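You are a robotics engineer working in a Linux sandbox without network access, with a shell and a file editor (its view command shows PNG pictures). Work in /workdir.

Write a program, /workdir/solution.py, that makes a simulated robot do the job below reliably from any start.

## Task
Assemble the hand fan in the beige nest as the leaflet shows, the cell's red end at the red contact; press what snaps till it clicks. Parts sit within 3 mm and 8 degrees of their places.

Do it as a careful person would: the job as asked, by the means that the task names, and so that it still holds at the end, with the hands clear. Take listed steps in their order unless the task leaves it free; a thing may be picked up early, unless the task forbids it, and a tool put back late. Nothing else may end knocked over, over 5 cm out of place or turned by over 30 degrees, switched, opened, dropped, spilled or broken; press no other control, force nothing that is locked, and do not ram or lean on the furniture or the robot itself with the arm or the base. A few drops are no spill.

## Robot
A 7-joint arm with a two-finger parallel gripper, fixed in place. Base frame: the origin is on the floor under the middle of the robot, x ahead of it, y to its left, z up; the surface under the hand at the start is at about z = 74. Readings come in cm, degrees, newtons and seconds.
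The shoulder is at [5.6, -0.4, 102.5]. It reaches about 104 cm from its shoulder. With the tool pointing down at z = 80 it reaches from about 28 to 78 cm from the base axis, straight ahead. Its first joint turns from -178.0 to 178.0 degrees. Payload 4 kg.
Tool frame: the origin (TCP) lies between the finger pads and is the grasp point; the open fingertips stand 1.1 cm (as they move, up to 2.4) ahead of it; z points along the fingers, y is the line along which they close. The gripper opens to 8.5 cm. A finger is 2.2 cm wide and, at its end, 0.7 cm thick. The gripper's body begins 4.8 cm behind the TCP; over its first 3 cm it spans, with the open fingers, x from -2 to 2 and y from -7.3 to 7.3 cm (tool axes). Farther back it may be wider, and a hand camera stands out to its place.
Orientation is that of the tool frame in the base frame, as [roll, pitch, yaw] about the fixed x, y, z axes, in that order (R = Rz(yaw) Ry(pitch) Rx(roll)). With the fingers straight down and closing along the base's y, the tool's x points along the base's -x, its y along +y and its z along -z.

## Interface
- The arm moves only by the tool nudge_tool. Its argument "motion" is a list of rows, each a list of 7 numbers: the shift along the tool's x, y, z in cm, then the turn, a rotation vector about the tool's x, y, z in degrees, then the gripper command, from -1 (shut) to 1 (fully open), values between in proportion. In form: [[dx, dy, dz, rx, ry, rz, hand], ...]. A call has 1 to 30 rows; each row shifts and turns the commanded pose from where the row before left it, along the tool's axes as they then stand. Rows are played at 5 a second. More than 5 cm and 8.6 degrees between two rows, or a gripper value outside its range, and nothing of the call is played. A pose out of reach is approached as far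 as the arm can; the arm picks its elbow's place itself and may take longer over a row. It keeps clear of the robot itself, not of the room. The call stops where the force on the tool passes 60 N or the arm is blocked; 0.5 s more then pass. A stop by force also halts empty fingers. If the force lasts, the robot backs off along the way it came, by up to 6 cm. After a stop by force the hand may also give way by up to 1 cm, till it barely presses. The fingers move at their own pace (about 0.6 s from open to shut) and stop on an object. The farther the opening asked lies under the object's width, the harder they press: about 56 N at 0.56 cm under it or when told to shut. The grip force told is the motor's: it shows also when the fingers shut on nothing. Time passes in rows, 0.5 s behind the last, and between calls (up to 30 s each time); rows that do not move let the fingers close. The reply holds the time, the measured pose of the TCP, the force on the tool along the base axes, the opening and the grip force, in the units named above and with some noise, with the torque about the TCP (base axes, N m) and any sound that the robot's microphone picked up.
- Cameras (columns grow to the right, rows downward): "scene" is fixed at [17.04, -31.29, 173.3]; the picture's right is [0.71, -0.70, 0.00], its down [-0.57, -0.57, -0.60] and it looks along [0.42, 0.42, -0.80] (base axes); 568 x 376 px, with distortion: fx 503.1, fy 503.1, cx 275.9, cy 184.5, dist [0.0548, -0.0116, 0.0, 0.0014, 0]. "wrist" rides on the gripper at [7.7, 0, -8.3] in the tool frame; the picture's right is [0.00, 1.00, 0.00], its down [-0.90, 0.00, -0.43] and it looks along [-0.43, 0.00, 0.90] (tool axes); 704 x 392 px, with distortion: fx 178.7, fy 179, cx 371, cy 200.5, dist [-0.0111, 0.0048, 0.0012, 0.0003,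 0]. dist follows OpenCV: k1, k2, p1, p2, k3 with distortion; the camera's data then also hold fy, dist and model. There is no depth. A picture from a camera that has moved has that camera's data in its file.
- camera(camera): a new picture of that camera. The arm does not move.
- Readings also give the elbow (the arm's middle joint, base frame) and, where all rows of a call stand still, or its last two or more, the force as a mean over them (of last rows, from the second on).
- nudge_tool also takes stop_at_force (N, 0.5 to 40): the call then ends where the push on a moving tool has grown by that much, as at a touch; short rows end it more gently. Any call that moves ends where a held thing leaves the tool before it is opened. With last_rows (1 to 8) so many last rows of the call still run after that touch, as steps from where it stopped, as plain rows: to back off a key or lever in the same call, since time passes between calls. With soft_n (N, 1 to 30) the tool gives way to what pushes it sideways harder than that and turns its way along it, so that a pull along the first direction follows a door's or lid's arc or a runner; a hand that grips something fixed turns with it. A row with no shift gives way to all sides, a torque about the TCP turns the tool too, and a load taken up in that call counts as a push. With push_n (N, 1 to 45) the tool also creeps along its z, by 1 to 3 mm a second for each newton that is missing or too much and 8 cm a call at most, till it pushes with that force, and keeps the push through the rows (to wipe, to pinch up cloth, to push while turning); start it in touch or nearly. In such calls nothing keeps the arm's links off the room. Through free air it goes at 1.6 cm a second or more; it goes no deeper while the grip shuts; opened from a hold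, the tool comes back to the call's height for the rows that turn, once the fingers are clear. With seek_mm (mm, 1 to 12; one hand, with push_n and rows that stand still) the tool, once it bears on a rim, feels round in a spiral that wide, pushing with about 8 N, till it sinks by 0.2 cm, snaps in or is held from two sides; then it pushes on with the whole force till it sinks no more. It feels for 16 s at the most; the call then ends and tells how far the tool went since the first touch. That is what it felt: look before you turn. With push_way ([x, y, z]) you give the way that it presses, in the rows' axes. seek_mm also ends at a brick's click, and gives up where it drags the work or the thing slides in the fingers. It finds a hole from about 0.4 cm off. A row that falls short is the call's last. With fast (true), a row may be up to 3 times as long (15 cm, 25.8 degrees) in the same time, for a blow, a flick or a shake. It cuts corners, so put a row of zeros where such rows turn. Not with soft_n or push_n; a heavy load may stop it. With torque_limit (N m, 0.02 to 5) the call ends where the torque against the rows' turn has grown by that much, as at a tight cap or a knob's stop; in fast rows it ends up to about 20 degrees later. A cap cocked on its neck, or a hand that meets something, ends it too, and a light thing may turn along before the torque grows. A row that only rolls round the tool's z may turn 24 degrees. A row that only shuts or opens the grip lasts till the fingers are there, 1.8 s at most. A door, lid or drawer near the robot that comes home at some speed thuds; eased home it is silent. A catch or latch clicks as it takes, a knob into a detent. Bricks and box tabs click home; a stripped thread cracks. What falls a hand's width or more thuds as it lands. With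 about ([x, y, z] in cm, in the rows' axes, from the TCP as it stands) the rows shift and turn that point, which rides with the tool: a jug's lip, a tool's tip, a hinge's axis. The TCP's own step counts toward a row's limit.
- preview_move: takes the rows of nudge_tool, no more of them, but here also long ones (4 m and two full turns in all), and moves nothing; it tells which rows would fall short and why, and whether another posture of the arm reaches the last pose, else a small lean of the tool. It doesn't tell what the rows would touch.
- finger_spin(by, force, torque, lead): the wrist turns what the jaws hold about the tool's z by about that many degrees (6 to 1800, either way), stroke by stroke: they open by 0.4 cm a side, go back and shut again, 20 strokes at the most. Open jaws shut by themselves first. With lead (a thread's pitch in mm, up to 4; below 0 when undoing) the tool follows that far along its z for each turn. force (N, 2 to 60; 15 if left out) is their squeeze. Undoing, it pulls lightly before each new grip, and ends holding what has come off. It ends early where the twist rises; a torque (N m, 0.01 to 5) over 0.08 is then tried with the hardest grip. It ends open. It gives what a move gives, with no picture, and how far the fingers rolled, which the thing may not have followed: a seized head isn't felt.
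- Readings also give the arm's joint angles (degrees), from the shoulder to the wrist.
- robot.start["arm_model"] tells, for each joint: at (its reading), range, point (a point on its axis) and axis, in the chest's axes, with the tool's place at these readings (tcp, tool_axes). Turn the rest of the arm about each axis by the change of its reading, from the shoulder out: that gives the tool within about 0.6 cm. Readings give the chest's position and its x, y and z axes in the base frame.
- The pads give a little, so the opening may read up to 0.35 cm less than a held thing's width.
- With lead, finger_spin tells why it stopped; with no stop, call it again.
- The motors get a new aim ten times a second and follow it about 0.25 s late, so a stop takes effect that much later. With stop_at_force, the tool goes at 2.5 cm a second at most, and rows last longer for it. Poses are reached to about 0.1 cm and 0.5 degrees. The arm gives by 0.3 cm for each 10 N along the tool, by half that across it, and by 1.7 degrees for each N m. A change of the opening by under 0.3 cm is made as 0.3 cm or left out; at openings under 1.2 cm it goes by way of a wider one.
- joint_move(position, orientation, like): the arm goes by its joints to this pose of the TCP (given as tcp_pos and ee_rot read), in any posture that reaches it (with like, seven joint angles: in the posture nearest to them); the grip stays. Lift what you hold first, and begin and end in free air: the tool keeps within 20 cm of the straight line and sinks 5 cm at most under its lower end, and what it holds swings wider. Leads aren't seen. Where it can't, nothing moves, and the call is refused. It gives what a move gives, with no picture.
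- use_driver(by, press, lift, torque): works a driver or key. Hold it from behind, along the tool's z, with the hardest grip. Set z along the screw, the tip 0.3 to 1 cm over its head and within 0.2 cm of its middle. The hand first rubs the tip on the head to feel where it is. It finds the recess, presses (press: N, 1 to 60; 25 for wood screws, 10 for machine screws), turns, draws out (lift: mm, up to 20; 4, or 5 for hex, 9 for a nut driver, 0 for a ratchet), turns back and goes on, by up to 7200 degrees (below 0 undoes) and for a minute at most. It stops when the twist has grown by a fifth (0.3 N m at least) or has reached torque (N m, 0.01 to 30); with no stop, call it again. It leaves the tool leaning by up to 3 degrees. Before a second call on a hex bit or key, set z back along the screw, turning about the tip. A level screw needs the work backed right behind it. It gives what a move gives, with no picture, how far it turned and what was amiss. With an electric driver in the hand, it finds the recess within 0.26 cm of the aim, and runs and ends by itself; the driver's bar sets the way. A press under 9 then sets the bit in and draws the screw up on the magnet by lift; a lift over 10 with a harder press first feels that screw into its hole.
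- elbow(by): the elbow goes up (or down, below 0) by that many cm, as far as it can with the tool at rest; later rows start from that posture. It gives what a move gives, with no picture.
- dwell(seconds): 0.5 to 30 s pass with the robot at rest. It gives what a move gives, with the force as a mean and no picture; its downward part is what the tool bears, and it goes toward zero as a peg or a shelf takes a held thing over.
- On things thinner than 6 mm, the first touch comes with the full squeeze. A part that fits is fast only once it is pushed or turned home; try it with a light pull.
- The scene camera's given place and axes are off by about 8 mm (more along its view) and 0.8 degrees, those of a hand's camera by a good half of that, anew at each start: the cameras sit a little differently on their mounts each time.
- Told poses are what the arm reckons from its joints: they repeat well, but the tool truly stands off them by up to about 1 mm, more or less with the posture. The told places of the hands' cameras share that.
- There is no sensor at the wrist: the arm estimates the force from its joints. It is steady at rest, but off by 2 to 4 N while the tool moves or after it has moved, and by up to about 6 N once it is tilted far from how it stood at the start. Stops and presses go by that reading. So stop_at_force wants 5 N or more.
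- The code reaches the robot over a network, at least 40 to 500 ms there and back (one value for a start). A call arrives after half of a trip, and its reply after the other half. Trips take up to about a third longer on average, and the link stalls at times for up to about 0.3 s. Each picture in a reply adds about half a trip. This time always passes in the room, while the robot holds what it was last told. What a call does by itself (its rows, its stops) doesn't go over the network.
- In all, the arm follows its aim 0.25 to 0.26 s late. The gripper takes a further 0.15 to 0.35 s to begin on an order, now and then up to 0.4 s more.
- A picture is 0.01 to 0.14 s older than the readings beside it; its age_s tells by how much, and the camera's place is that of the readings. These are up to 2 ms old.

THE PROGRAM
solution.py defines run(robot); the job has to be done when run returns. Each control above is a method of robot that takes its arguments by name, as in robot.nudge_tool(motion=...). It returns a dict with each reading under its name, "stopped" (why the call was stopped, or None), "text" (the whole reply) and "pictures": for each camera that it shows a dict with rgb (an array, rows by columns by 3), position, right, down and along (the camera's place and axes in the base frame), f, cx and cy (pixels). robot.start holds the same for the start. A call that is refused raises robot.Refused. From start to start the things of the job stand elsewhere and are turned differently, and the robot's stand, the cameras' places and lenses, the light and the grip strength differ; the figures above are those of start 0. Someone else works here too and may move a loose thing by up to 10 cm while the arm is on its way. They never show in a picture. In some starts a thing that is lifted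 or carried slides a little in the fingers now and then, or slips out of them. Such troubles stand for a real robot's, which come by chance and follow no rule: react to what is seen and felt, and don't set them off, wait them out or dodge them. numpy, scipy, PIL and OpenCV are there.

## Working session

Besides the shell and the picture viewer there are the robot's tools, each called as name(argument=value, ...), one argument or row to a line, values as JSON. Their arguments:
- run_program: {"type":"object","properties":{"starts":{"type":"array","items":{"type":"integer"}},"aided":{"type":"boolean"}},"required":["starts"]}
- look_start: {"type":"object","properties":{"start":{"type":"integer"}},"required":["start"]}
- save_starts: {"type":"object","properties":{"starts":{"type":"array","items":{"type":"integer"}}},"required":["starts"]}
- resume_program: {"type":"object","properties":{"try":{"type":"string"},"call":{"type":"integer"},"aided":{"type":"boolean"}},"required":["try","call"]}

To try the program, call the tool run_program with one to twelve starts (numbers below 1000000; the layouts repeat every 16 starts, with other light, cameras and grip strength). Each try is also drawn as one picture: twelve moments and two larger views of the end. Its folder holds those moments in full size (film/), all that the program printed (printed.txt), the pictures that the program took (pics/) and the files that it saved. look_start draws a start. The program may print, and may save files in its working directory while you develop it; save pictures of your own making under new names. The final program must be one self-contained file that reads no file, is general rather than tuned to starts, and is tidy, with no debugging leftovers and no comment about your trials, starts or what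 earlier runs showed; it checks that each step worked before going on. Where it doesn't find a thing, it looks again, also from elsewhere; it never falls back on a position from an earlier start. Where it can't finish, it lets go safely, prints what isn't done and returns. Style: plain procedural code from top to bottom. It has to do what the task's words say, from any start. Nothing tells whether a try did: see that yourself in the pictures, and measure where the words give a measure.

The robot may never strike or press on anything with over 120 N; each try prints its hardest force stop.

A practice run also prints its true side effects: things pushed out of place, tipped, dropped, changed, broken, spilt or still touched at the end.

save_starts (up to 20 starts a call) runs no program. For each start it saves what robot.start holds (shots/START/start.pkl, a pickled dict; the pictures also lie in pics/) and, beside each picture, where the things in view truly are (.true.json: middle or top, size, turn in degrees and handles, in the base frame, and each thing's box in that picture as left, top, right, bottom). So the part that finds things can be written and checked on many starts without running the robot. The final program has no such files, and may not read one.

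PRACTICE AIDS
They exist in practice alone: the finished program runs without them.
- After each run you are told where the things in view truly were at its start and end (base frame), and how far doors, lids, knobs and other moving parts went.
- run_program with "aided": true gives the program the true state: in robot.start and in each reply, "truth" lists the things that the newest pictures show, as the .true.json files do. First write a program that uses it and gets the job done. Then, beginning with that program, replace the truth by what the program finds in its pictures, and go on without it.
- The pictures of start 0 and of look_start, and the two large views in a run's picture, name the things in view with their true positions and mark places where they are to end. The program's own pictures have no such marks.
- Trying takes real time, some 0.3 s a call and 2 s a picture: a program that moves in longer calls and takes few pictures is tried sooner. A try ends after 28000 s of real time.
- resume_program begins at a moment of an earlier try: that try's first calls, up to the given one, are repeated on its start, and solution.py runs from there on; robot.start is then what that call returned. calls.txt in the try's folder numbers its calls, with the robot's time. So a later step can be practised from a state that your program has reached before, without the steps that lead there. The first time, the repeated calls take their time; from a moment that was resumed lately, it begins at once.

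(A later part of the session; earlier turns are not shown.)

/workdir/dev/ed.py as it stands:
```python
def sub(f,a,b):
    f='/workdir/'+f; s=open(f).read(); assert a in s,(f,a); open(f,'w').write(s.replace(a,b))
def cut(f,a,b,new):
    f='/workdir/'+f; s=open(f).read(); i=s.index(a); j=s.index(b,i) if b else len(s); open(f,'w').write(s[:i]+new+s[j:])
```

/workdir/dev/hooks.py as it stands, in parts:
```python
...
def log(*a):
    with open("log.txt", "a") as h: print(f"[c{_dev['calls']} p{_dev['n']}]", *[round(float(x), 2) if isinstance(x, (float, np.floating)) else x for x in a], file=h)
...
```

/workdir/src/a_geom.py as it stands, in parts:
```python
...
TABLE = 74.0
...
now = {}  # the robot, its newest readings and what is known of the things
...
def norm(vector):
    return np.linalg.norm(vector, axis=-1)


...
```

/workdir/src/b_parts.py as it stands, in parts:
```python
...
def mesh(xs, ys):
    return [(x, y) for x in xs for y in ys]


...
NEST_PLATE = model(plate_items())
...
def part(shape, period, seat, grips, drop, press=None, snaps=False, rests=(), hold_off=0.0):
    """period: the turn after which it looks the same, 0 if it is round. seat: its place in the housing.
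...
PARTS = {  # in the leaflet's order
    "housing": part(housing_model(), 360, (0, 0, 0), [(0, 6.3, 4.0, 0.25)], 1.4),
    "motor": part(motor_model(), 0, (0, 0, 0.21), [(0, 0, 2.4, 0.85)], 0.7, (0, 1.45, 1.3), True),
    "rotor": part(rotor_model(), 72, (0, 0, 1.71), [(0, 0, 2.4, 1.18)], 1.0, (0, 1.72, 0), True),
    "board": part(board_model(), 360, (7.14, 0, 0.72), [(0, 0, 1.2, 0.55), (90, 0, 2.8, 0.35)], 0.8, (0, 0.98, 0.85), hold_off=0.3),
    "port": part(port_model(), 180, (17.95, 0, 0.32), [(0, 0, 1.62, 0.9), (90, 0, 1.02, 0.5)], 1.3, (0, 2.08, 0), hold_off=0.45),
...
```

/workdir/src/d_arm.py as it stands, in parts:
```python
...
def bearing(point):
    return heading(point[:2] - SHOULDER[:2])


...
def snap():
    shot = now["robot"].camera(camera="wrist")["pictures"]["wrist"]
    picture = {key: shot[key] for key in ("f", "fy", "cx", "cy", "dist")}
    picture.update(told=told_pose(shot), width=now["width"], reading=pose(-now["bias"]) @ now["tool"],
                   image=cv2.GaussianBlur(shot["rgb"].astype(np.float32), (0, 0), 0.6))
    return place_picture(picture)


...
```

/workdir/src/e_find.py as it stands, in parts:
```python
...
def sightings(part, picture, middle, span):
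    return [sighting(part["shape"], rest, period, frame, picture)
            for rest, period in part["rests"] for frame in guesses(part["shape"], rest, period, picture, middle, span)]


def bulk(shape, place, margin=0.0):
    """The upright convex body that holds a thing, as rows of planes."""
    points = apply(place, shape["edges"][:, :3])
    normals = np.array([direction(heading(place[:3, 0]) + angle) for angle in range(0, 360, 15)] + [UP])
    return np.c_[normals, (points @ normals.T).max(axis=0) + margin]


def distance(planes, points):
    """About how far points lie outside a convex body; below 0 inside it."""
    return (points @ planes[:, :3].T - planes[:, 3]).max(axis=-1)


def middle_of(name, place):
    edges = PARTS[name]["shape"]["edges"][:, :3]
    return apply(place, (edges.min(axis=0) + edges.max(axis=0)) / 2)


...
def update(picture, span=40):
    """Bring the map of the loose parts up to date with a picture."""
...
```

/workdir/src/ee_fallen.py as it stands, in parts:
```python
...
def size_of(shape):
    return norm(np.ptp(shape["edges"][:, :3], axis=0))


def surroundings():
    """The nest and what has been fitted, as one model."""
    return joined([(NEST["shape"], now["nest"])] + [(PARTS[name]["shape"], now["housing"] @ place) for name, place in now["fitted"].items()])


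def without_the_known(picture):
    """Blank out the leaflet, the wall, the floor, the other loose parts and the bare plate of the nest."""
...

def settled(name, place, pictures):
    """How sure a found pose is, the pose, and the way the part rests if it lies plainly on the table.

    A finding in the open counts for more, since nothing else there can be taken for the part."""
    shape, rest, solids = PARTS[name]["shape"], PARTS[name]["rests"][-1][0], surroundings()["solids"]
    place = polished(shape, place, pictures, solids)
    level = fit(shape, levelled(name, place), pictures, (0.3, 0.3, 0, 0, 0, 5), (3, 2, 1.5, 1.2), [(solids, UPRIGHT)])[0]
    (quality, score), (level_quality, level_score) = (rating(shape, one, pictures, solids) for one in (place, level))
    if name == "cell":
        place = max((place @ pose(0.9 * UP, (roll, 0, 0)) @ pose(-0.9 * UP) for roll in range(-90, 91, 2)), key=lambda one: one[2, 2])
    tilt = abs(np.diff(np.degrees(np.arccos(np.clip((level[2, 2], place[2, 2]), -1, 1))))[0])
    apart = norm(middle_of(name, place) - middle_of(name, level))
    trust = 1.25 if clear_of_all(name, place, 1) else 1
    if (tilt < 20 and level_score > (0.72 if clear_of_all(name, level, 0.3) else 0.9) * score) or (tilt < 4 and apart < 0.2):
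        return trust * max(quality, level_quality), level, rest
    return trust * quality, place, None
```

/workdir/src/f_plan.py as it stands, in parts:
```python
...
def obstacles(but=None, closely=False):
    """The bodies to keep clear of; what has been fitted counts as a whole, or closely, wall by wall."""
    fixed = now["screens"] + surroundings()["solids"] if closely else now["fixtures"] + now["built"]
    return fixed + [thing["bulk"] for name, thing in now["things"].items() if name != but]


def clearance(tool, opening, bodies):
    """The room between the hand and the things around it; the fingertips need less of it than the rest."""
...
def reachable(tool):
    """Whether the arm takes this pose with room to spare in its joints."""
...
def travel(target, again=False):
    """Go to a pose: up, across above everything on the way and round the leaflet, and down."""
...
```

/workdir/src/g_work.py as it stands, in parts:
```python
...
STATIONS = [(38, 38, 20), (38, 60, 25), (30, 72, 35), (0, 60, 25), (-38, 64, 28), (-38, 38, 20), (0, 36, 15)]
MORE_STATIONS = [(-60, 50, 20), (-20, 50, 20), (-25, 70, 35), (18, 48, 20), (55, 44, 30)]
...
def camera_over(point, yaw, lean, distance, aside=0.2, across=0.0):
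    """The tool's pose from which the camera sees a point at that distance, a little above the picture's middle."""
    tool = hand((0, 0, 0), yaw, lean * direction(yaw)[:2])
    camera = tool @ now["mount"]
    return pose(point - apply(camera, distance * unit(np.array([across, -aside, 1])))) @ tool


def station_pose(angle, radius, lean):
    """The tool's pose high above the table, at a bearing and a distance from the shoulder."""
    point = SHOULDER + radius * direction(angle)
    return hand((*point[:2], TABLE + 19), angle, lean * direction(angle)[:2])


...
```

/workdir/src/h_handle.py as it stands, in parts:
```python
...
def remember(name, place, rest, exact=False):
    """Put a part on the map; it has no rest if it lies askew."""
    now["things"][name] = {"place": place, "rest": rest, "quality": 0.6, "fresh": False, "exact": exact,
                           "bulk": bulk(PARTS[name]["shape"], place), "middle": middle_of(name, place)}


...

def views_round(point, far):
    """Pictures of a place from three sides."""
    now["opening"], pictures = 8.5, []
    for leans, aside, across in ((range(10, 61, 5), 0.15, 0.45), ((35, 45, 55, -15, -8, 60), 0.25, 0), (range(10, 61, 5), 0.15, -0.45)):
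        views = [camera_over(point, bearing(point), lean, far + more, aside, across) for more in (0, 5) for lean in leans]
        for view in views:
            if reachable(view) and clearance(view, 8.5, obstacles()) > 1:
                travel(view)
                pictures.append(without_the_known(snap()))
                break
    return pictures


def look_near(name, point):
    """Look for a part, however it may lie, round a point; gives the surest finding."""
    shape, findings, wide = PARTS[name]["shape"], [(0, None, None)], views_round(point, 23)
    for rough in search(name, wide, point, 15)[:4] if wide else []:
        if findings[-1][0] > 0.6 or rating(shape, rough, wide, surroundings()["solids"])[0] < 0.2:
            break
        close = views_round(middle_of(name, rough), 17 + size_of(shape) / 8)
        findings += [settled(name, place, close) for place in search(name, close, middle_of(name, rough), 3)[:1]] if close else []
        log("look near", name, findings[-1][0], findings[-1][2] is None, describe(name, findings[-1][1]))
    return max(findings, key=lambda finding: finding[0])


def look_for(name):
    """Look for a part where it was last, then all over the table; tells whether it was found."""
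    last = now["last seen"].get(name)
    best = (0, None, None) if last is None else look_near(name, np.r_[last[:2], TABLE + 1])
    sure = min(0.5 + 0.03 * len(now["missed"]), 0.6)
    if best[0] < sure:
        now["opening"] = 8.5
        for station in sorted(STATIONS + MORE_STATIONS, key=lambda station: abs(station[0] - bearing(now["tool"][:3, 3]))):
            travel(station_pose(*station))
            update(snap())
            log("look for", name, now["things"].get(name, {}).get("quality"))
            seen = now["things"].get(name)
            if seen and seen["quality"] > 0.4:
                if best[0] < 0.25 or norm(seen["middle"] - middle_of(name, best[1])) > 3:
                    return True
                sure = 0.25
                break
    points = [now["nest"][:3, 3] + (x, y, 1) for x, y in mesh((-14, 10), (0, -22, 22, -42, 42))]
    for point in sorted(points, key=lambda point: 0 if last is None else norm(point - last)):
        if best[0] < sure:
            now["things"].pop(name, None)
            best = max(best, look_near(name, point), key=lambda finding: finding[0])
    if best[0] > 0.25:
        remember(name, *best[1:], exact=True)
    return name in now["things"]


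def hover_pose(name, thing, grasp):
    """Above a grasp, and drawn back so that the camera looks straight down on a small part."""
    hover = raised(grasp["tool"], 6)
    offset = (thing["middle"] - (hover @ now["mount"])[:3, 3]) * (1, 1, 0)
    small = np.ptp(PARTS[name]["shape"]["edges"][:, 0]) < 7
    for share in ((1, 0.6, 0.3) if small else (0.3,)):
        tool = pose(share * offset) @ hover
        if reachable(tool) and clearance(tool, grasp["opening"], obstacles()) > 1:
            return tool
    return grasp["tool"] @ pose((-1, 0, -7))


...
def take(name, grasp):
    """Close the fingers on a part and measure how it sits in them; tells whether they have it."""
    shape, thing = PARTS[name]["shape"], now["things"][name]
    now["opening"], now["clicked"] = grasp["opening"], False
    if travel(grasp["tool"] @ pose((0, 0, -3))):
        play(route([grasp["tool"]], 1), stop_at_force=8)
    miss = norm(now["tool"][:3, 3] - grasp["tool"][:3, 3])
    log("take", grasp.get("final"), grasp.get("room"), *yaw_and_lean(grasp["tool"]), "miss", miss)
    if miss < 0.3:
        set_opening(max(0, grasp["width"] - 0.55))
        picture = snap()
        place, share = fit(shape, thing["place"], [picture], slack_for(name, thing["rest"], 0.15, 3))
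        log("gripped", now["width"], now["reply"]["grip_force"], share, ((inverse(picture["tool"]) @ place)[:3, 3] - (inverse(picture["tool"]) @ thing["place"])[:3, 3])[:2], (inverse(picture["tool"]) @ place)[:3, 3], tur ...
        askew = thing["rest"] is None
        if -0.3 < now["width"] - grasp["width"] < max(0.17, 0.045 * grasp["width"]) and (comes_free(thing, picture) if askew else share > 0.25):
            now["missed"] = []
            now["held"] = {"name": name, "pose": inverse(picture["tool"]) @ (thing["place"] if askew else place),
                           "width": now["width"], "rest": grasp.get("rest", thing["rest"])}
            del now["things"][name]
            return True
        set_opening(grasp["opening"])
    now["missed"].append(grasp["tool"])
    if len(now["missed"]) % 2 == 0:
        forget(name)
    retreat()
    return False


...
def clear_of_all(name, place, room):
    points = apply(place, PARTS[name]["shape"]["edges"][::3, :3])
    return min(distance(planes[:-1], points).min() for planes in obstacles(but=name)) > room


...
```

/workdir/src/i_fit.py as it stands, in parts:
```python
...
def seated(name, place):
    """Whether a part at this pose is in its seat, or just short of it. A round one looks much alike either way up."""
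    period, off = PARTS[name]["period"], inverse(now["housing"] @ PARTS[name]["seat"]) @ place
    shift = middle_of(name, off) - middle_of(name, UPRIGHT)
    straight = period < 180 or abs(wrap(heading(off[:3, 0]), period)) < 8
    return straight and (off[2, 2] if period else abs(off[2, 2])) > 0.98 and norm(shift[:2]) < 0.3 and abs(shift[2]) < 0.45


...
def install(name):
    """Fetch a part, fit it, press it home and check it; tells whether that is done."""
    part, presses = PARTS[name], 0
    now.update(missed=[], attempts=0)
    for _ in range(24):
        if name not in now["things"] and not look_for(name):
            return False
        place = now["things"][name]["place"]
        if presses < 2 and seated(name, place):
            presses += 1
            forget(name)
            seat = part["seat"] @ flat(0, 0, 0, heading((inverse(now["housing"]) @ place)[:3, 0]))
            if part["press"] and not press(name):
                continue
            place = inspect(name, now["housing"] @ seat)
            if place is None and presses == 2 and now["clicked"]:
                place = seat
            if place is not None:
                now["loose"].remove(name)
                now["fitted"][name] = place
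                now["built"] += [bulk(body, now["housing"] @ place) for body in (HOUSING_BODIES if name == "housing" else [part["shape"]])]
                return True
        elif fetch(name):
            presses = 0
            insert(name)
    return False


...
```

```bash
cd /workdir && python3 - <<'E'
exec(open('dev/ed.py').read())
s=open('src/h_handle.py').read()
a=s.index('def views_round('); b=s.index('def look_near(')
s=s[:a]+'''def picture_of(point, far, leans=range(10, 61, 5), aside=0.15, across=0.0):
    """A picture of a place, from the first of these leans for which there is room; None if there is none."""
    now["opening"] = 8.5
    for view in (camera_over(point, bearing(point), lean, far + more, aside, across) for more in (0, 5) for lean in leans):
        if reachable(view) and clearance(view, 8.5, obstacles()) > 1:
            travel(view)
            return snap()
    return None


def views_round(point, far):
    """Pictures of a place from three sides."""
    pictures = [picture_of(point, far, across=0.45), picture_of(point, far, (35, 45, 55, -15, -8, 60), 0.25), picture_of(point, far, across=-0.45)]
    return [without_the_known(picture) for picture in pictures if picture]


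'''+s[b:]
a=s.index('def look_for('); b=s.index('def hover_pose(')
s=s[:a]+'''def mapped(name, quality):
    return name in now["things"] and now["things"][name]["quality"] > quality


def scan(name):
    """Look over the table, and closely at whatever resembles a part, till it is on the map; gives the places looked at closely."""
    hints = []
    for station in sorted(STATIONS + MORE_STATIONS, key=lambda station: abs(station[0] - bearing(now["tool"][:3, 3]))):
        now["opening"] = 8.5
        travel(station_pose(*station))
        picture = snap()
        update(picture)
        for seen in sightings(PARTS[name], picture, picture["pose"][:2, 3], 40):
            point = middle_of(name, seen["place"])
            if not mapped(name, 0.55) and seen["quality"] > 0.25 and all(norm(point - hint) > 2 for hint in hints):
                hints.append(point)
                close = picture_of(point, 17 + size_of(PARTS[name]["shape"]) / 4)
                if close:
                    update(close, 20)
        log("look for", name, now["things"].get(name, {}).get("quality"), len(hints))
        if mapped(name, 0.55):
            break
    return hints


def look_for(name):
    """Look for a part where it was last, then all over the table; tells whether it was found."""
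    last = now["last seen"].get(name)
    best = (0, None, None) if last is None else look_near(name, np.r_[last[:2], TABLE + 1])
    sure = min(0.5 + 0.03 * len(now["missed"]), 0.6)
    points = [now["nest"][:3, 3] + (x, y, 1) for x, y in mesh((-14, 12), (0, -22, 22, -42, 42))]
    points.sort(key=lambda point: -norm(point - now["nest"][:3, 3]) if last is None else norm(point - last))
    if best[0] < sure:
        points[:0] = scan(name)[:4]
        if mapped(name, 0.4) and best[0] > 0.25 and norm(now["things"][name]["middle"] - middle_of(name, best[1])) < 3:
            sure = 0.25
        elif mapped(name, 0.55):
            return True
    seen = now["things"].pop(name, None)
    for point in points:
        if best[0] < sure:
            best = max(best, look_near(name, point), key=lambda finding: finding[0])
    if seen and seen["quality"] > best[0] < sure:
        now["things"][name] = seen
    elif best[0] > 0.25:
        remember(name, *best[1:], exact=True)
    return name in now["things"]


'''+s[b:]
open('src/h_handle.py','w').write(s)
sub('src/h_handle.py','''            now["missed"] = []
''','''            now["missed"], now["carried"] = [], True
''')
sub('src/i_fit.py','now.update(missed=[], attempts=0)','now.update(missed=[], attempts=0, carried=False)')
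sub('src/ee_fallen.py','''def settled(name, place, pictures):
    """How sure a found pose is, the pose, and the way the part rests if it lies plainly on the table.

    A finding in the open counts for more, since nothing else there can be taken for the part."""
''','''def credibility(name, place):
    """How far a finding is to be believed: more in the open, where nothing else can be taken for the part;
    less on the nest if the part has not been carried yet, or in the room that something else takes up."""
    if clear_of_all(name, place, 1):
        return 1.25
    middle = middle_of(name, place)
    astray = not now["carried"] and distance(bulk(NEST_PLATE, now["nest"])[:-1], middle) < 0
    inside = min(distance(planes, middle) for planes in surroundings()["solids"]) < 0.17
    return 0.4 if astray or (inside and size_of(PARTS[name]["shape"]) < 7 and not seated(name, place)) else 1


def settled(name, place, pictures):
    """How sure a found pose is, the pose, and the way the part rests if it lies plainly on the table."""
''')
sub('src/ee_fallen.py','''    trust = 1.25 if clear_of_all(name, place, 1) else 1
''','')
sub('src/ee_fallen.py','''        return trust * max(quality, level_quality), level, rest
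    return trust * quality, place, None''','''        return credibility(name, level) * max(quality, level_quality), level, rest
    return credibility(name, place) * quality, place, None''')
E
python3 - <<'E'
exec(open('/workdir/dev/w.py').read())
print({k:round(size_of(v['shape']),1) for k,v in PARTS.items()})
E
python3 dev/s.py 040 -q 12 | cut -c1-140 | grep -v "held 0\|laid\|gripped\|unw" | grep -A11 "start98\|start237\|start201\|start225\|start220" | grep -v "^--" | head -70
```

```text
{'housing': np.float64(26.0), 'motor': np.float64(4.0), 'rotor': np.float64(11.5), 'board': np.float64(4.7), 'port': np.float64(2.8), 'black contact': np.float64(3.1), 'red contact': np.float64(3.1), 'cell': np.float64(6.8), 'cover': np.float64(14.6), 'key': np.float64(2.2), 'knob': np.float64(2.7), 'grille': np.float64(14.3), 'cap': np.float64(4.8)}
040_start98 The fan is assembled. | takes {'motor': 2, 'board': 2, 'grille': 4}
  motor: [c73 p29] look near motor 0.89 False at [ 2.3 12.9 -0. ] tilt 0 TRUE d 0.1 tilt 0
  cell: [c225 p58] !! nudged [-0.01 -0.09 0.97] F [0.1, 1.9, 9.1] w 1.81 
  cell: [c231 p59] !! nudged [ 0.05 -0.09 0.61] F [-1.6, 1.7, 7.7] w 1.81 
  cell: [c237 p60] !! nudged [0.02 0.1 0.42] F [-2.2, -1.1, 11.4] w 1.81 
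  grille: [c382 p97] look near grille 1.07 False at [-29.4 13.8 -0.1] tilt 0 TRUE d 0.1 tilt 0
  grille: [c403 p102] !! nudged [-0.03 0.08 0.35] F [-1.2, 1.2, 10.5] w 2.52 
  grille: [c409 p103] !! nudged [-0.03 0.04 0.35] F [0.1, 0.6, 9.9] w 2.52 
  grille: [c415 p104] !! nudged [-0.04 0.14 0.35] F [-1.1, -0.1, 10.2] w 2.52 
  grille: [c433 p111] look near grille 1.04 False at [-10.1 -14.7 -0.1] tilt 0 TRUE d 0.1 tilt 0
040_start201 The fan is assembled. | takes {'motor': 2, 'board': 3, 'red contact': 2, 'cover': 2}
  motor: [c74 p29] look near motor 0.9 False at [-31.5 0.8 -0. ] tilt 0 TRUE d 0.1 tilt 0
  board: [c151 p47] look near board 1.03 False at [34.8 11.4 -0.2] tilt 0 TRUE d 0.1 tilt 0
  cover: [c275 p72] !! nudged [-0.01 -0.04 0.88] F [-1.1, 0.5, 10.0] w 4.0 
  cover: [c281 p73] !! nudged [-0.07 -0.08 0.84] F [1.0, 0.6, 9.5] w 4.0 
  cover: [c287 p74] !! nudged [-0.02 0.1 1.1 ] F [-1.1, 1.5, 10.6] w 4.0 
  cover: [c306 p81] look near cover 1.15 False at [13.5 13.7 -0.3] tilt 0 TRUE d 0.1 tilt 0
  cover: [c315 p83] !! nudged [-0.03 -0.04 0.93] F [-1.4, 1.3, 11.2] w 4.0 
  cover: [c321 p84] !! nudged [ 0.06 -0.04 0.13] F [0.6, 2.3, 8.5] w 4.0 
040_start211 The fan is assembled. | takes {}
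040_start220 The fan is assembled. | takes {'housing': 3, 'port': 2, 'cell': 3}
  housing: [c62 p25] look near housing 0.92 True at [-10.9 -11.6 0.2] tilt 3 TRUE d 0.2 tilt 0
  housing: [c62 p25] rescue {'cost': 11.24, 'width': 3.99, 'opening': 5.19, 'left': 0.0, 'room': 1.35}
  housing: [c64 p25] take None 1.35 13.83 [-10.489 0.593] miss 0.26
  cell: [c246 p66] look near cell 0.88 False at [32.8 10.7 -0.3] tilt 0 TRUE d 0.3 tilt 8
  cell: [c254 p68] seen cell (False, 0.42, ([ 64.811, -14.956, 74.9 ]), ([0., 0., 0.])) TRUE [70.9, -7.7] foot 73.7 yaw 5.0 tilt 149
  cell: [c266 p74] look near cell 1.02 False at [25.8 17. -0.3] tilt 0 TRUE d 0.3 tilt 149
040_start225 The fan is assembled. | takes {'motor': 2, 'board': 2, 'cell': 2, 'key': 4, 'cap': 3}
  housing: [c42 p18] seen housing (True, 0.5, ([39.032, 23.388, 75.725]), ([-6.419, -2.318, -0. ])) TRUE [39.1, 23.3] foot 74.0 yaw 139.0 ti
  motor: [c67 p25] !! nudged [-0.05 0.03 0.35] F [-0.4, -0.7, 9.8] w 2.35 
  motor: [c73 p26] !! nudged [-0.03 -0.02 0.36] F [0.5, -0.3, 8.6] w 2.35 
  motor: [c79 p27] !! nudged [0.02 0.07 0.37] F [0.1, -0.4, 9.7] w 2.35 
  motor: [c97 p34] look near motor 0.87 False at [-1.2 10.6 -0. ] tilt 0 TRUE d 0.1 tilt 0
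  knob: [c394 p97] !! nudged [-0. -0.07 0.05] F [-2.5, 1.4, 10.6] w 1.39 
  cap: [c457 p108] pressed 1.06 1.06 8 [-0.2, 0.7, -1.0] False -0.04
  cap: [c470 p114] look near cap 0.7 True at [1.6 0.1 4.9] tilt 19 TRUE d 0.1 tilt 20
  cap: [c470 p114] rescue {'cost': 13.53, 'width': 3.14, 'opening': 4.34, 'left': 0.0, 'room': 0.73}
  cap: [c476 p116] !! comes free 0.41 0.34
040_start230 The fan is assembled. | takes {'rotor': 2}
040_start237 The fan is assembled. | takes {'board': 2, 'port': 2, 'red contact': 2, 'knob': 8, 'cap': 2}
  knob: [c337 p82] seen knob (False, 0.42, ([45.704, -8.524, 74.96 ]), ([0., 0., 0.])) TRUE [45.6, -8.4] foot 74.0 yaw -12.0 tilt 0
  knob: [c349 p88] look near knob 0.89 True at [ 11.2 -13.3 -0.2] tilt 179 TRUE d 0.2 tilt 0
  knob: [c349 p88] rescue {'cost': 30.2, 'width': 1.4, 'opening': 2.6, 'left': 0.0, 'room': 1.68}
  knob: [c378 p96] seen knob (False, 0.42, ([45.704, -8.524, 74.96 ]), ([0., 0., 0.])) TRUE [45.5, -8.3] foot 74.0 yaw 26.0 tilt 0
  knob: [c391 p102] look near knob 0.95 True at [ 11.1 -13.4 -0.2] tilt 179 TRUE d 0.2 tilt 0
  knob: [c391 p102] rescue {'cost': 30.13, 'width': 1.4, 'opening': 2.6, 'left': 0.0, 'room': 0.72}
  knob: [c409 p109] look near knob 0.98 True at [ 2.8 -11.4 -0.2] tilt 179 TRUE d 0.1 tilt 0
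  knob: [c409 p109] rescue {'cost': 28.49, 'width': 1.4, 'opening': 2.6, 'left': 0.0, 'room': 1.11}
040_start238 The fan is assembled. | takes {}
```

```bash
cd /workdir && ls && ls dev src 2>/dev/null && cat mk.sh
```

```text
__pycache__
dev
mk.sh
pics
runs
shots
solution.py
src
start0
tab.py
dev:
ba.py
base.py
bore.py
c1.py
c2.py
c3.py
c4.py
c5.py
cal.py
cal2.pkl
cal2.py
cal3.py
cals.pkl
cast.py
drop.py
e1.py
e2.py
e3.py
e4.py
e5.py
e6.py
e8.py
ed.py
eps.pkl
fallen.py
fc.py
fc0.pkl
fc1.pkl
fd.py
final.py
fr.py
fs.py
fs.sh
hb.py
he.py
hf.py
hooks.py
j.py
jj.py
lf.py
m1.py
m2.py
m3.py
mf.py
n.py
p.sh
q.py
q2.py
roll.py
s.py
solution_025.py
spots.npy
t.py
t1.py
u.py
v1.py
v2.py
w.py
z.py

src:
a_geom.py
b_parts.py
c_vision.py
d_arm.py
e_find.py
ee_fallen.py
f_plan.py
g_work.py
h_handle.py
i_fit.py
#!/bin/bash
# mk.sh [dev files...]: build solution.py
cd /workdir; cat src/*.py "$@" > solution.py; python3 -m py_compile solution.py
```

```bash
cd /workdir && cat src/h_handle.py
```

```text
# ---------------------------------------------------------------- taking and laying down

def slack_for(name, rest, shift, turn):
    return shift, shift, 0, 0, 0, turn if PARTS[name]["period"] or rest is None or not standing(rest) else 0


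def remember(name, place, rest, exact=False):
    """Put a part on the map; it has no rest if it lies askew."""
    now["things"][name] = {"place": place, "rest": rest, "quality": 0.6, "fresh": False, "exact": exact,
                           "bulk": bulk(PARTS[name]["shape"], place), "middle": middle_of(name, place)}


def forget(name):
    if name in now["things"]:
        now["last seen"][name] = now["things"].pop(name)["middle"]


def free(tool, opening, name=None, room=0.5):
    return reachable(tool) and reachable(raised(tool, 6)) and clearance(tool, opening, obstacles(but=name)) > room


def retreat(height=3.0):
    for _ in range(3):
        if move(raised(now["tool"], height)):
            return


def picture_of(point, far, leans=range(10, 61, 5), aside=0.15, across=0.0):
    """A picture of a place, from the first of these leans for which there is room; None if there is none."""
    now["opening"] = 8.5
    for view in (camera_over(point, bearing(point), lean, far + more, aside, across) for more in (0, 5) for lean in leans):
        if reachable(view) and clearance(view, 8.5, obstacles()) > 1:
            travel(view)
            return snap()
    return None


def views_round(point, far):
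    """Pictures of a place from three sides."""
    pictures = [picture_of(point, far, across=0.45), picture_of(point, far, (35, 45, 55, -15, -8, 60), 0.25), picture_of(point, far, across=-0.45)]
    return [without_the_known(picture) for picture in pictures if picture]


def look_near(name, point):
    """Look for a part, however it may lie, round a point; gives the surest finding."""
    shape, findings, wide = PARTS[name]["shape"], [(0, None, None)], views_round(point, 23)
    for rough in search(name, wide, point, 15)[:4] if wide else []:
        if findings[-1][0] > 0.6 or rating(shape, rough, wide, surroundings()["solids"])[0] < 0.2:
            break
        close = views_round(middle_of(name, rough), 17 + size_of(shape) / 8)
        findings += [settled(name, place, close) for place in search(name, close, middle_of(name, rough), 3)[:1]] if close else []
        log("look near", name, findings[-1][0], findings[-1][2] is None, describe(name, findings[-1][1]))
    return max(findings, key=lambda finding: finding[0])


def mapped(name, quality):
    return name in now["things"] and now["things"][name]["quality"] > quality


def scan(name):
    """Look over the table, and closely at whatever resembles a part, till it is on the map; gives the places looked at closely."""
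    hints = []
    for station in sorted(STATIONS + MORE_STATIONS, key=lambda station: abs(station[0] - bearing(now["tool"][:3, 3]))):
        now["opening"] = 8.5
        travel(station_pose(*station))
        picture = snap()
        update(picture)
        for seen in sightings(PARTS[name], picture, picture["pose"][:2, 3], 40):
            point = middle_of(name, seen["place"])
            if not mapped(name, 0.55) and seen["quality"] > 0.25 and all(norm(point - hint) > 2 for hint in hints):
                hints.append(point)
                close = picture_of(point, 17 + size_of(PARTS[name]["shape"]) / 4)
                if close:
                    update(close, 20)
        log("look for", name, now["things"].get(name, {}).get("quality"), len(hints))
        if mapped(name, 0.55):
            break
    return hints


def look_for(name):
    """Look for a part where it was last, then all over the table; tells whether it was found."""
    last = now["last seen"].get(name)
    best = (0, None, None) if last is None else look_near(name, np.r_[last[:2], TABLE + 1])
    sure = min(0.5 + 0.03 * len(now["missed"]), 0.6)
    points = [now["nest"][:3, 3] + (x, y, 1) for x, y in mesh((-14, 12), (0, -22, 22, -42, 42))]
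    points.sort(key=lambda point: -norm(point - now["nest"][:3, 3]) if last is None else norm(point - last))
    if best[0] < sure:
        points[:0] = scan(name)[:4]
        if mapped(name, 0.4) and best[0] > 0.25 and norm(now["things"][name]["middle"] - middle_of(name, best[1])) < 3:
            sure = 0.25
        elif mapped(name, 0.55):
            return True
    seen = now["things"].pop(name, None)
    for point in points:
        if best[0] < sure:
            best = max(best, look_near(name, point), key=lambda finding: finding[0])
    if seen and seen["quality"] > best[0] < sure:
        now["things"][name] = seen
    elif best[0] > 0.25:
        remember(name, *best[1:], exact=True)
    return name in now["things"]


def hover_pose(name, thing, grasp):
    """Above a grasp, and drawn back so that the camera looks straight down on a small part."""
    hover = raised(grasp["tool"], 6)
    offset = (thing["middle"] - (hover @ now["mount"])[:3, 3]) * (1, 1, 0)
    small = np.ptp(PARTS[name]["shape"]["edges"][:, 0]) < 7
    for share in ((1, 0.6, 0.3) if small else (0.3,)):
        tool = pose(share * offset) @ hover
        if reachable(tool) and clearance(tool, grasp["opening"], obstacles()) > 1:
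            return tool
    return grasp["tool"] @ pose((-1, 0, -7))


def locate(name):
    """Hover over a part; if a fresh picture shows it where it was thought to be, gives the planned grasp."""
    thing = now["things"][name]
    grasp = plan_grasp(name, thing)
    if thing.pop("exact", False):
        return grasp
    if grasp:
        now["opening"] = grasp["opening"]
        travel(hover_pose(name, thing, grasp))
        update(snap(), 20)
    seen = now["things"].get(name)
    log("seen", name, seen and (seen["fresh"], round(seen["quality"], 2), seen["middle"], seen["middle"] - thing["middle"]), truth(name, 0))
    if not (grasp and seen and seen["fresh"]):
        now["things"][name] = thing
        forget(name)
    elif norm(seen["middle"] - thing["middle"]) < 1.5:
        return plan_grasp(name, seen)
    return None


def comes_free(thing, before):
    """Lift a gripped part that lies at the housing a little; if the housing comes along, put both down again."""
    if min((distance(planes, thing["middle"]) for planes in now["built"]), default=9) > 2.5:
        return True
    start = now["tool"]
    move(raised(start, 1.2))
    shares = [fit(assembly(), now["housing"], [picture], (0.03, 0.03, 0, 0, 0, 0), (1.2,))[1] for picture in (before, snap())]
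    log("!! comes free", *shares)
    if shares[1] < 0.7 * shares[0]:
        play(route([start], 0.3), stop_at_force=8)
    return shares[1] >= 0.7 * shares[0]


def take(name, grasp):
    """Close the fingers on a part and measure how it sits in them; tells whether they have it."""
    shape, thing = PARTS[name]["shape"], now["things"][name]
    now["opening"], now["clicked"] = grasp["opening"], False
    if travel(grasp["tool"] @ pose((0, 0, -3))):
        play(route([grasp["tool"]], 1), stop_at_force=8)
    miss = norm(now["tool"][:3, 3] - grasp["tool"][:3, 3])
    log("take", grasp.get("final"), grasp.get("room"), *yaw_and_lean(grasp["tool"]), "miss", miss)
    if miss < 0.3:
        set_opening(max(0, grasp["width"] - 0.55))
        picture = snap()
        place, share = fit(shape, thing["place"], [picture], slack_for(name, thing["rest"], 0.15, 3))
        log("gripped", now["width"], now["reply"]["grip_force"], share, ((inverse(picture["tool"]) @ place)[:3, 3] - (inverse(picture["tool"]) @ thing["place"])[:3, 3])[:2], (inverse(picture["tool"]) @ place)[:3, 3], turn_of(inverse(thing["place"]) @ place).round(1))
        askew = thing["rest"] is None
        if -0.3 < now["width"] - grasp["width"] < max(0.17, 0.045 * grasp["width"]) and (comes_free(thing, picture) if askew else share > 0.25):
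            now["missed"], now["carried"] = [], True
            now["held"] = {"name": name, "pose": inverse(picture["tool"]) @ (thing["place"] if askew else place),
                           "width": now["width"], "rest": grasp.get("rest", thing["rest"])}
            del now["things"][name]
            return True
        set_opening(grasp["opening"])
    now["missed"].append(grasp["tool"])
    if len(now["missed"]) % 2 == 0:
        forget(name)
    retreat()
    return False


def end_view(place, length, end):
    """The tool's pose from which the camera looks at one end of a lying rod."""
    yaw = heading(end * place[:3, 2])
    tool = hand((0, 0, 0), yaw, -20 * direction(yaw)[:2])
    return pose(apply(place, (0, 0, length / 2)) + 2.6 * UP - 1.0 * direction(yaw) - apply(tool, (0, 0, 1.4))) @ tool


def righting_grasp(place, length, end=1):
    """The tool's pose that takes a lying part by its top, leaning so far that it can stand the part up."""
    yaw = heading(-end * place[:3, 2])
    tool = hand((0, 0, 0), yaw, 60 * direction(yaw)[:2])
    corner = apply(place, (0, 0, length / 2 + end * (length / 2 - 0.25)))
    corner[2] = TABLE + 0.15
    return pose(corner - apply(tool, (-1.1, 0, tip_length(1.3)))) @ tool


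def can_right(name, place):
    length, width = PARTS[name]["shape"]["edges"][:, 2].max(), PARTS[name]["grips"][0][2]
    return all(free(righting_grasp(place, length, end), width + 1.2, name) and free(end_view(place, length, end), 4, name)
               for end in (1, -1))


def workable(name, place, rest):
    """Whether the next step is possible with a part that lies so."""
    if min(abs(rest[2, 2] - plain[2, 2]) for plain, _ in PARTS[name]["rests"]) > 0.1:
        rescue = plan_rescue(name, place)
        return bool(rescue) and rescue["left"] < 5
    if not standing(rest):
        return can_right(name, place)
    grip = PARTS[name]["grips"][0]
    yaws = [bearing(place[:3, 3])] if PARTS[name]["period"] in (0, 72) else heading(place[:3, 0]) + np.array([0, 180])
    return any(free(grasp_pose(place, grip, yaw), grip[2] + 3, name) for yaw in yaws)


def clear_of_all(name, place, room):
    points = apply(place, PARTS[name]["shape"]["edges"][::3, :3])
    return min(distance(planes[:-1], points).min() for planes in obstacles(but=name)) > room


def free_spot(name, rest):
    """The nearest place on the table where the held part can be laid so and then worked with."""
    held, here = now["held"]["pose"], now["tool"][:3, 3]
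    middle = middle_of(name, rest) * (1, 1, 0)
    spots = [np.r_[(SHOULDER + radius * direction(angle))[:2], TABLE] for radius in range(38, 64, 3) for angle in range(-56, 57, 4)]
    spots = [spot for spot in spots if 36 < spot[0] and distance(now["table"], spot) < -12]
    spots = [spot for spot in spots if min(distance(planes[:-1], spot) for planes in obstacles()) > 4]
    turns = [turn for turn in (0, 30, -30, 60, -60, 90, -90, 120, -120) if not wrist_flipped() or turn * now["reply"]["joint angles"][4] > 0]
    for choosy in (True, False):
        for spot in sorted(spots, key=lambda spot: norm(spot - here)):
            ahead = bearing(spot) - yaw_and_lean(rest @ inverse(held))[0]
            for turn in turns:
                place = flat(*spot, ahead + turn) @ pose(-middle) @ rest
                if clear_of_all(name, place, 2.5) and free(place @ inverse(held), now["width"] + 1.2, room=0.5 * choosy):
                    if not choosy or workable(name, place, rest):
                        return place
    return flat(*spots[0], bearing(spots[0]) - yaw_and_lean(rest @ inverse(held))[0]) @ pose(-middle) @ rest


def let_go(gap):
    now["held"] = None
    set_opening(now["width"] + gap)
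    retreat()


def lay(name, rest):
    """Put the held part down on a free spot, lying that way."""
    for _ in range(3):
        place = free_spot(name, rest)
        tool = place @ inverse(now["held"]["pose"])
        log("lay at", place[:3, 3], *yaw_and_lean(tool))
        arrived = travel(raised(tool, 3.5))
        if now["held"]:
            update(snap(), 12)
        if not now["held"] or (arrived and clear_of_all(name, place, 1.5)):
            break
    for force in (5, 7):
        if now["held"] and now["tool"][2, 3] > tool[2, 3] + 0.4:
            play(route([raised(tool, -1)], 0.4), stop_at_force=force)
            log("laid", (now["tool"][:3, 3] - tool[:3, 3]).round(2))
    if now["held"]:
        let_go(1.2)
        remember(name, place, rest)


def bore_darkness(name, picture, place, end):
    """How much darker than all around it the darkest pit in a rod's end is."""
    face = place @ pose((0, 0, PARTS[name]["shape"]["edges"][:, 2].max() * (end > 0)))
    steps = np.linspace(-0.3, 0.3, 13)
    points = np.array(mesh(steps, steps))[:, None] + np.vstack([(0, 0), ring(0.33, 12)])
    light = sample(picture["image"][..., 0], project(picture, apply(face, points @ np.eye(3)[:2])), cv2.INTER_CUBIC) + 5
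    return np.max(1 - light[:, 0] / np.percentile(light[:, 1:], 15, axis=1))


def stand_up(name):
    """Find the open end of a lying rod, take the rod by the other one and stand it on the table."""
    thing, shape = now["things"][name], PARTS[name]["shape"]
    length, width = shape["edges"][:, 2].max(), PARTS[name]["grips"][0][2]
    now["opening"], views = 4, {}
    for end in (1, -1):
        travel(end_view(thing["place"], length, end))
        views[end] = snap()
    place, share = fit(shape, thing["place"], list(views.values()), (0.2, 0.2, 0, 0, 0, 5))
    darkness = {end: bore_darkness(name, views[end], place, end) for end in views}
    log("bore", share, darkness, place[:3, 3] - thing["place"][:3, 3], heading(place[:3, 2]))
    if darkness[1] > darkness[-1]:
        place = place @ pose((0, 0, length), (180, 0, 0))
    thing["place"] = place
    if share > 0.4 and take(name, {"tool": righting_grasp(place, length), "width": width, "opening": width + 1.2}):
        lay(name, UPRIGHT)


def drag(name):
    """Draw a part that the fingers cannot get round a little way into the open."""
    plan = plan_drag(name, now["things"][name]["place"])
    log("!! drag", plan and plan[1])
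    if plan:
        tool, shift = plan
        travel(raised(tool, 4))
        set_opening(0)
        play(route([raised(tool, 1), raised(tool, -0.6)], 0.4), stop_at_force=5)
        play(route([pose(shift) @ now["tool"]], 0.3), push_n=5, soft_n=12)
        retreat(10)
    forget(name)
    update(snap(), 20)


def fetch(name):
    """One step towards holding a part upright, in the grip that it is fitted with; tells whether it is held so."""
    thing = now["things"][name]
    if thing["rest"] is None:
        grasp = plan_rescue(name, thing["place"])
        log("rescue", grasp and {k: round(float(grasp[k]), 2) for k in ("cost", "width", "opening", "left", "room")})
        if not grasp or len(now["missed"]) % 4 == 3:
            now["missed"].append(thing["place"])
            drag(name)
        elif take(name, grasp):
            lay(name, grasp["rest"])
            if name in now["things"] and grasp["left"] < 5:
                remember(name, levelled(name, now["things"][name]["place"]), PARTS[name]["rests"][-1][0])
                return False
        forget(name)
        return False
    grasp = locate(name)
    if not grasp:
        return False
    thing = now["things"][name]
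    if grasp["room"] < 0 or len(now["missed"]) > 3:
        thing["rest"] = None
    elif not standing(thing["rest"]) and can_right(name, thing["place"]):
        stand_up(name)
    elif take(name, grasp):
        if grasp["final"]:
            return True
        lay(name, thing["rest"])
    return False
```

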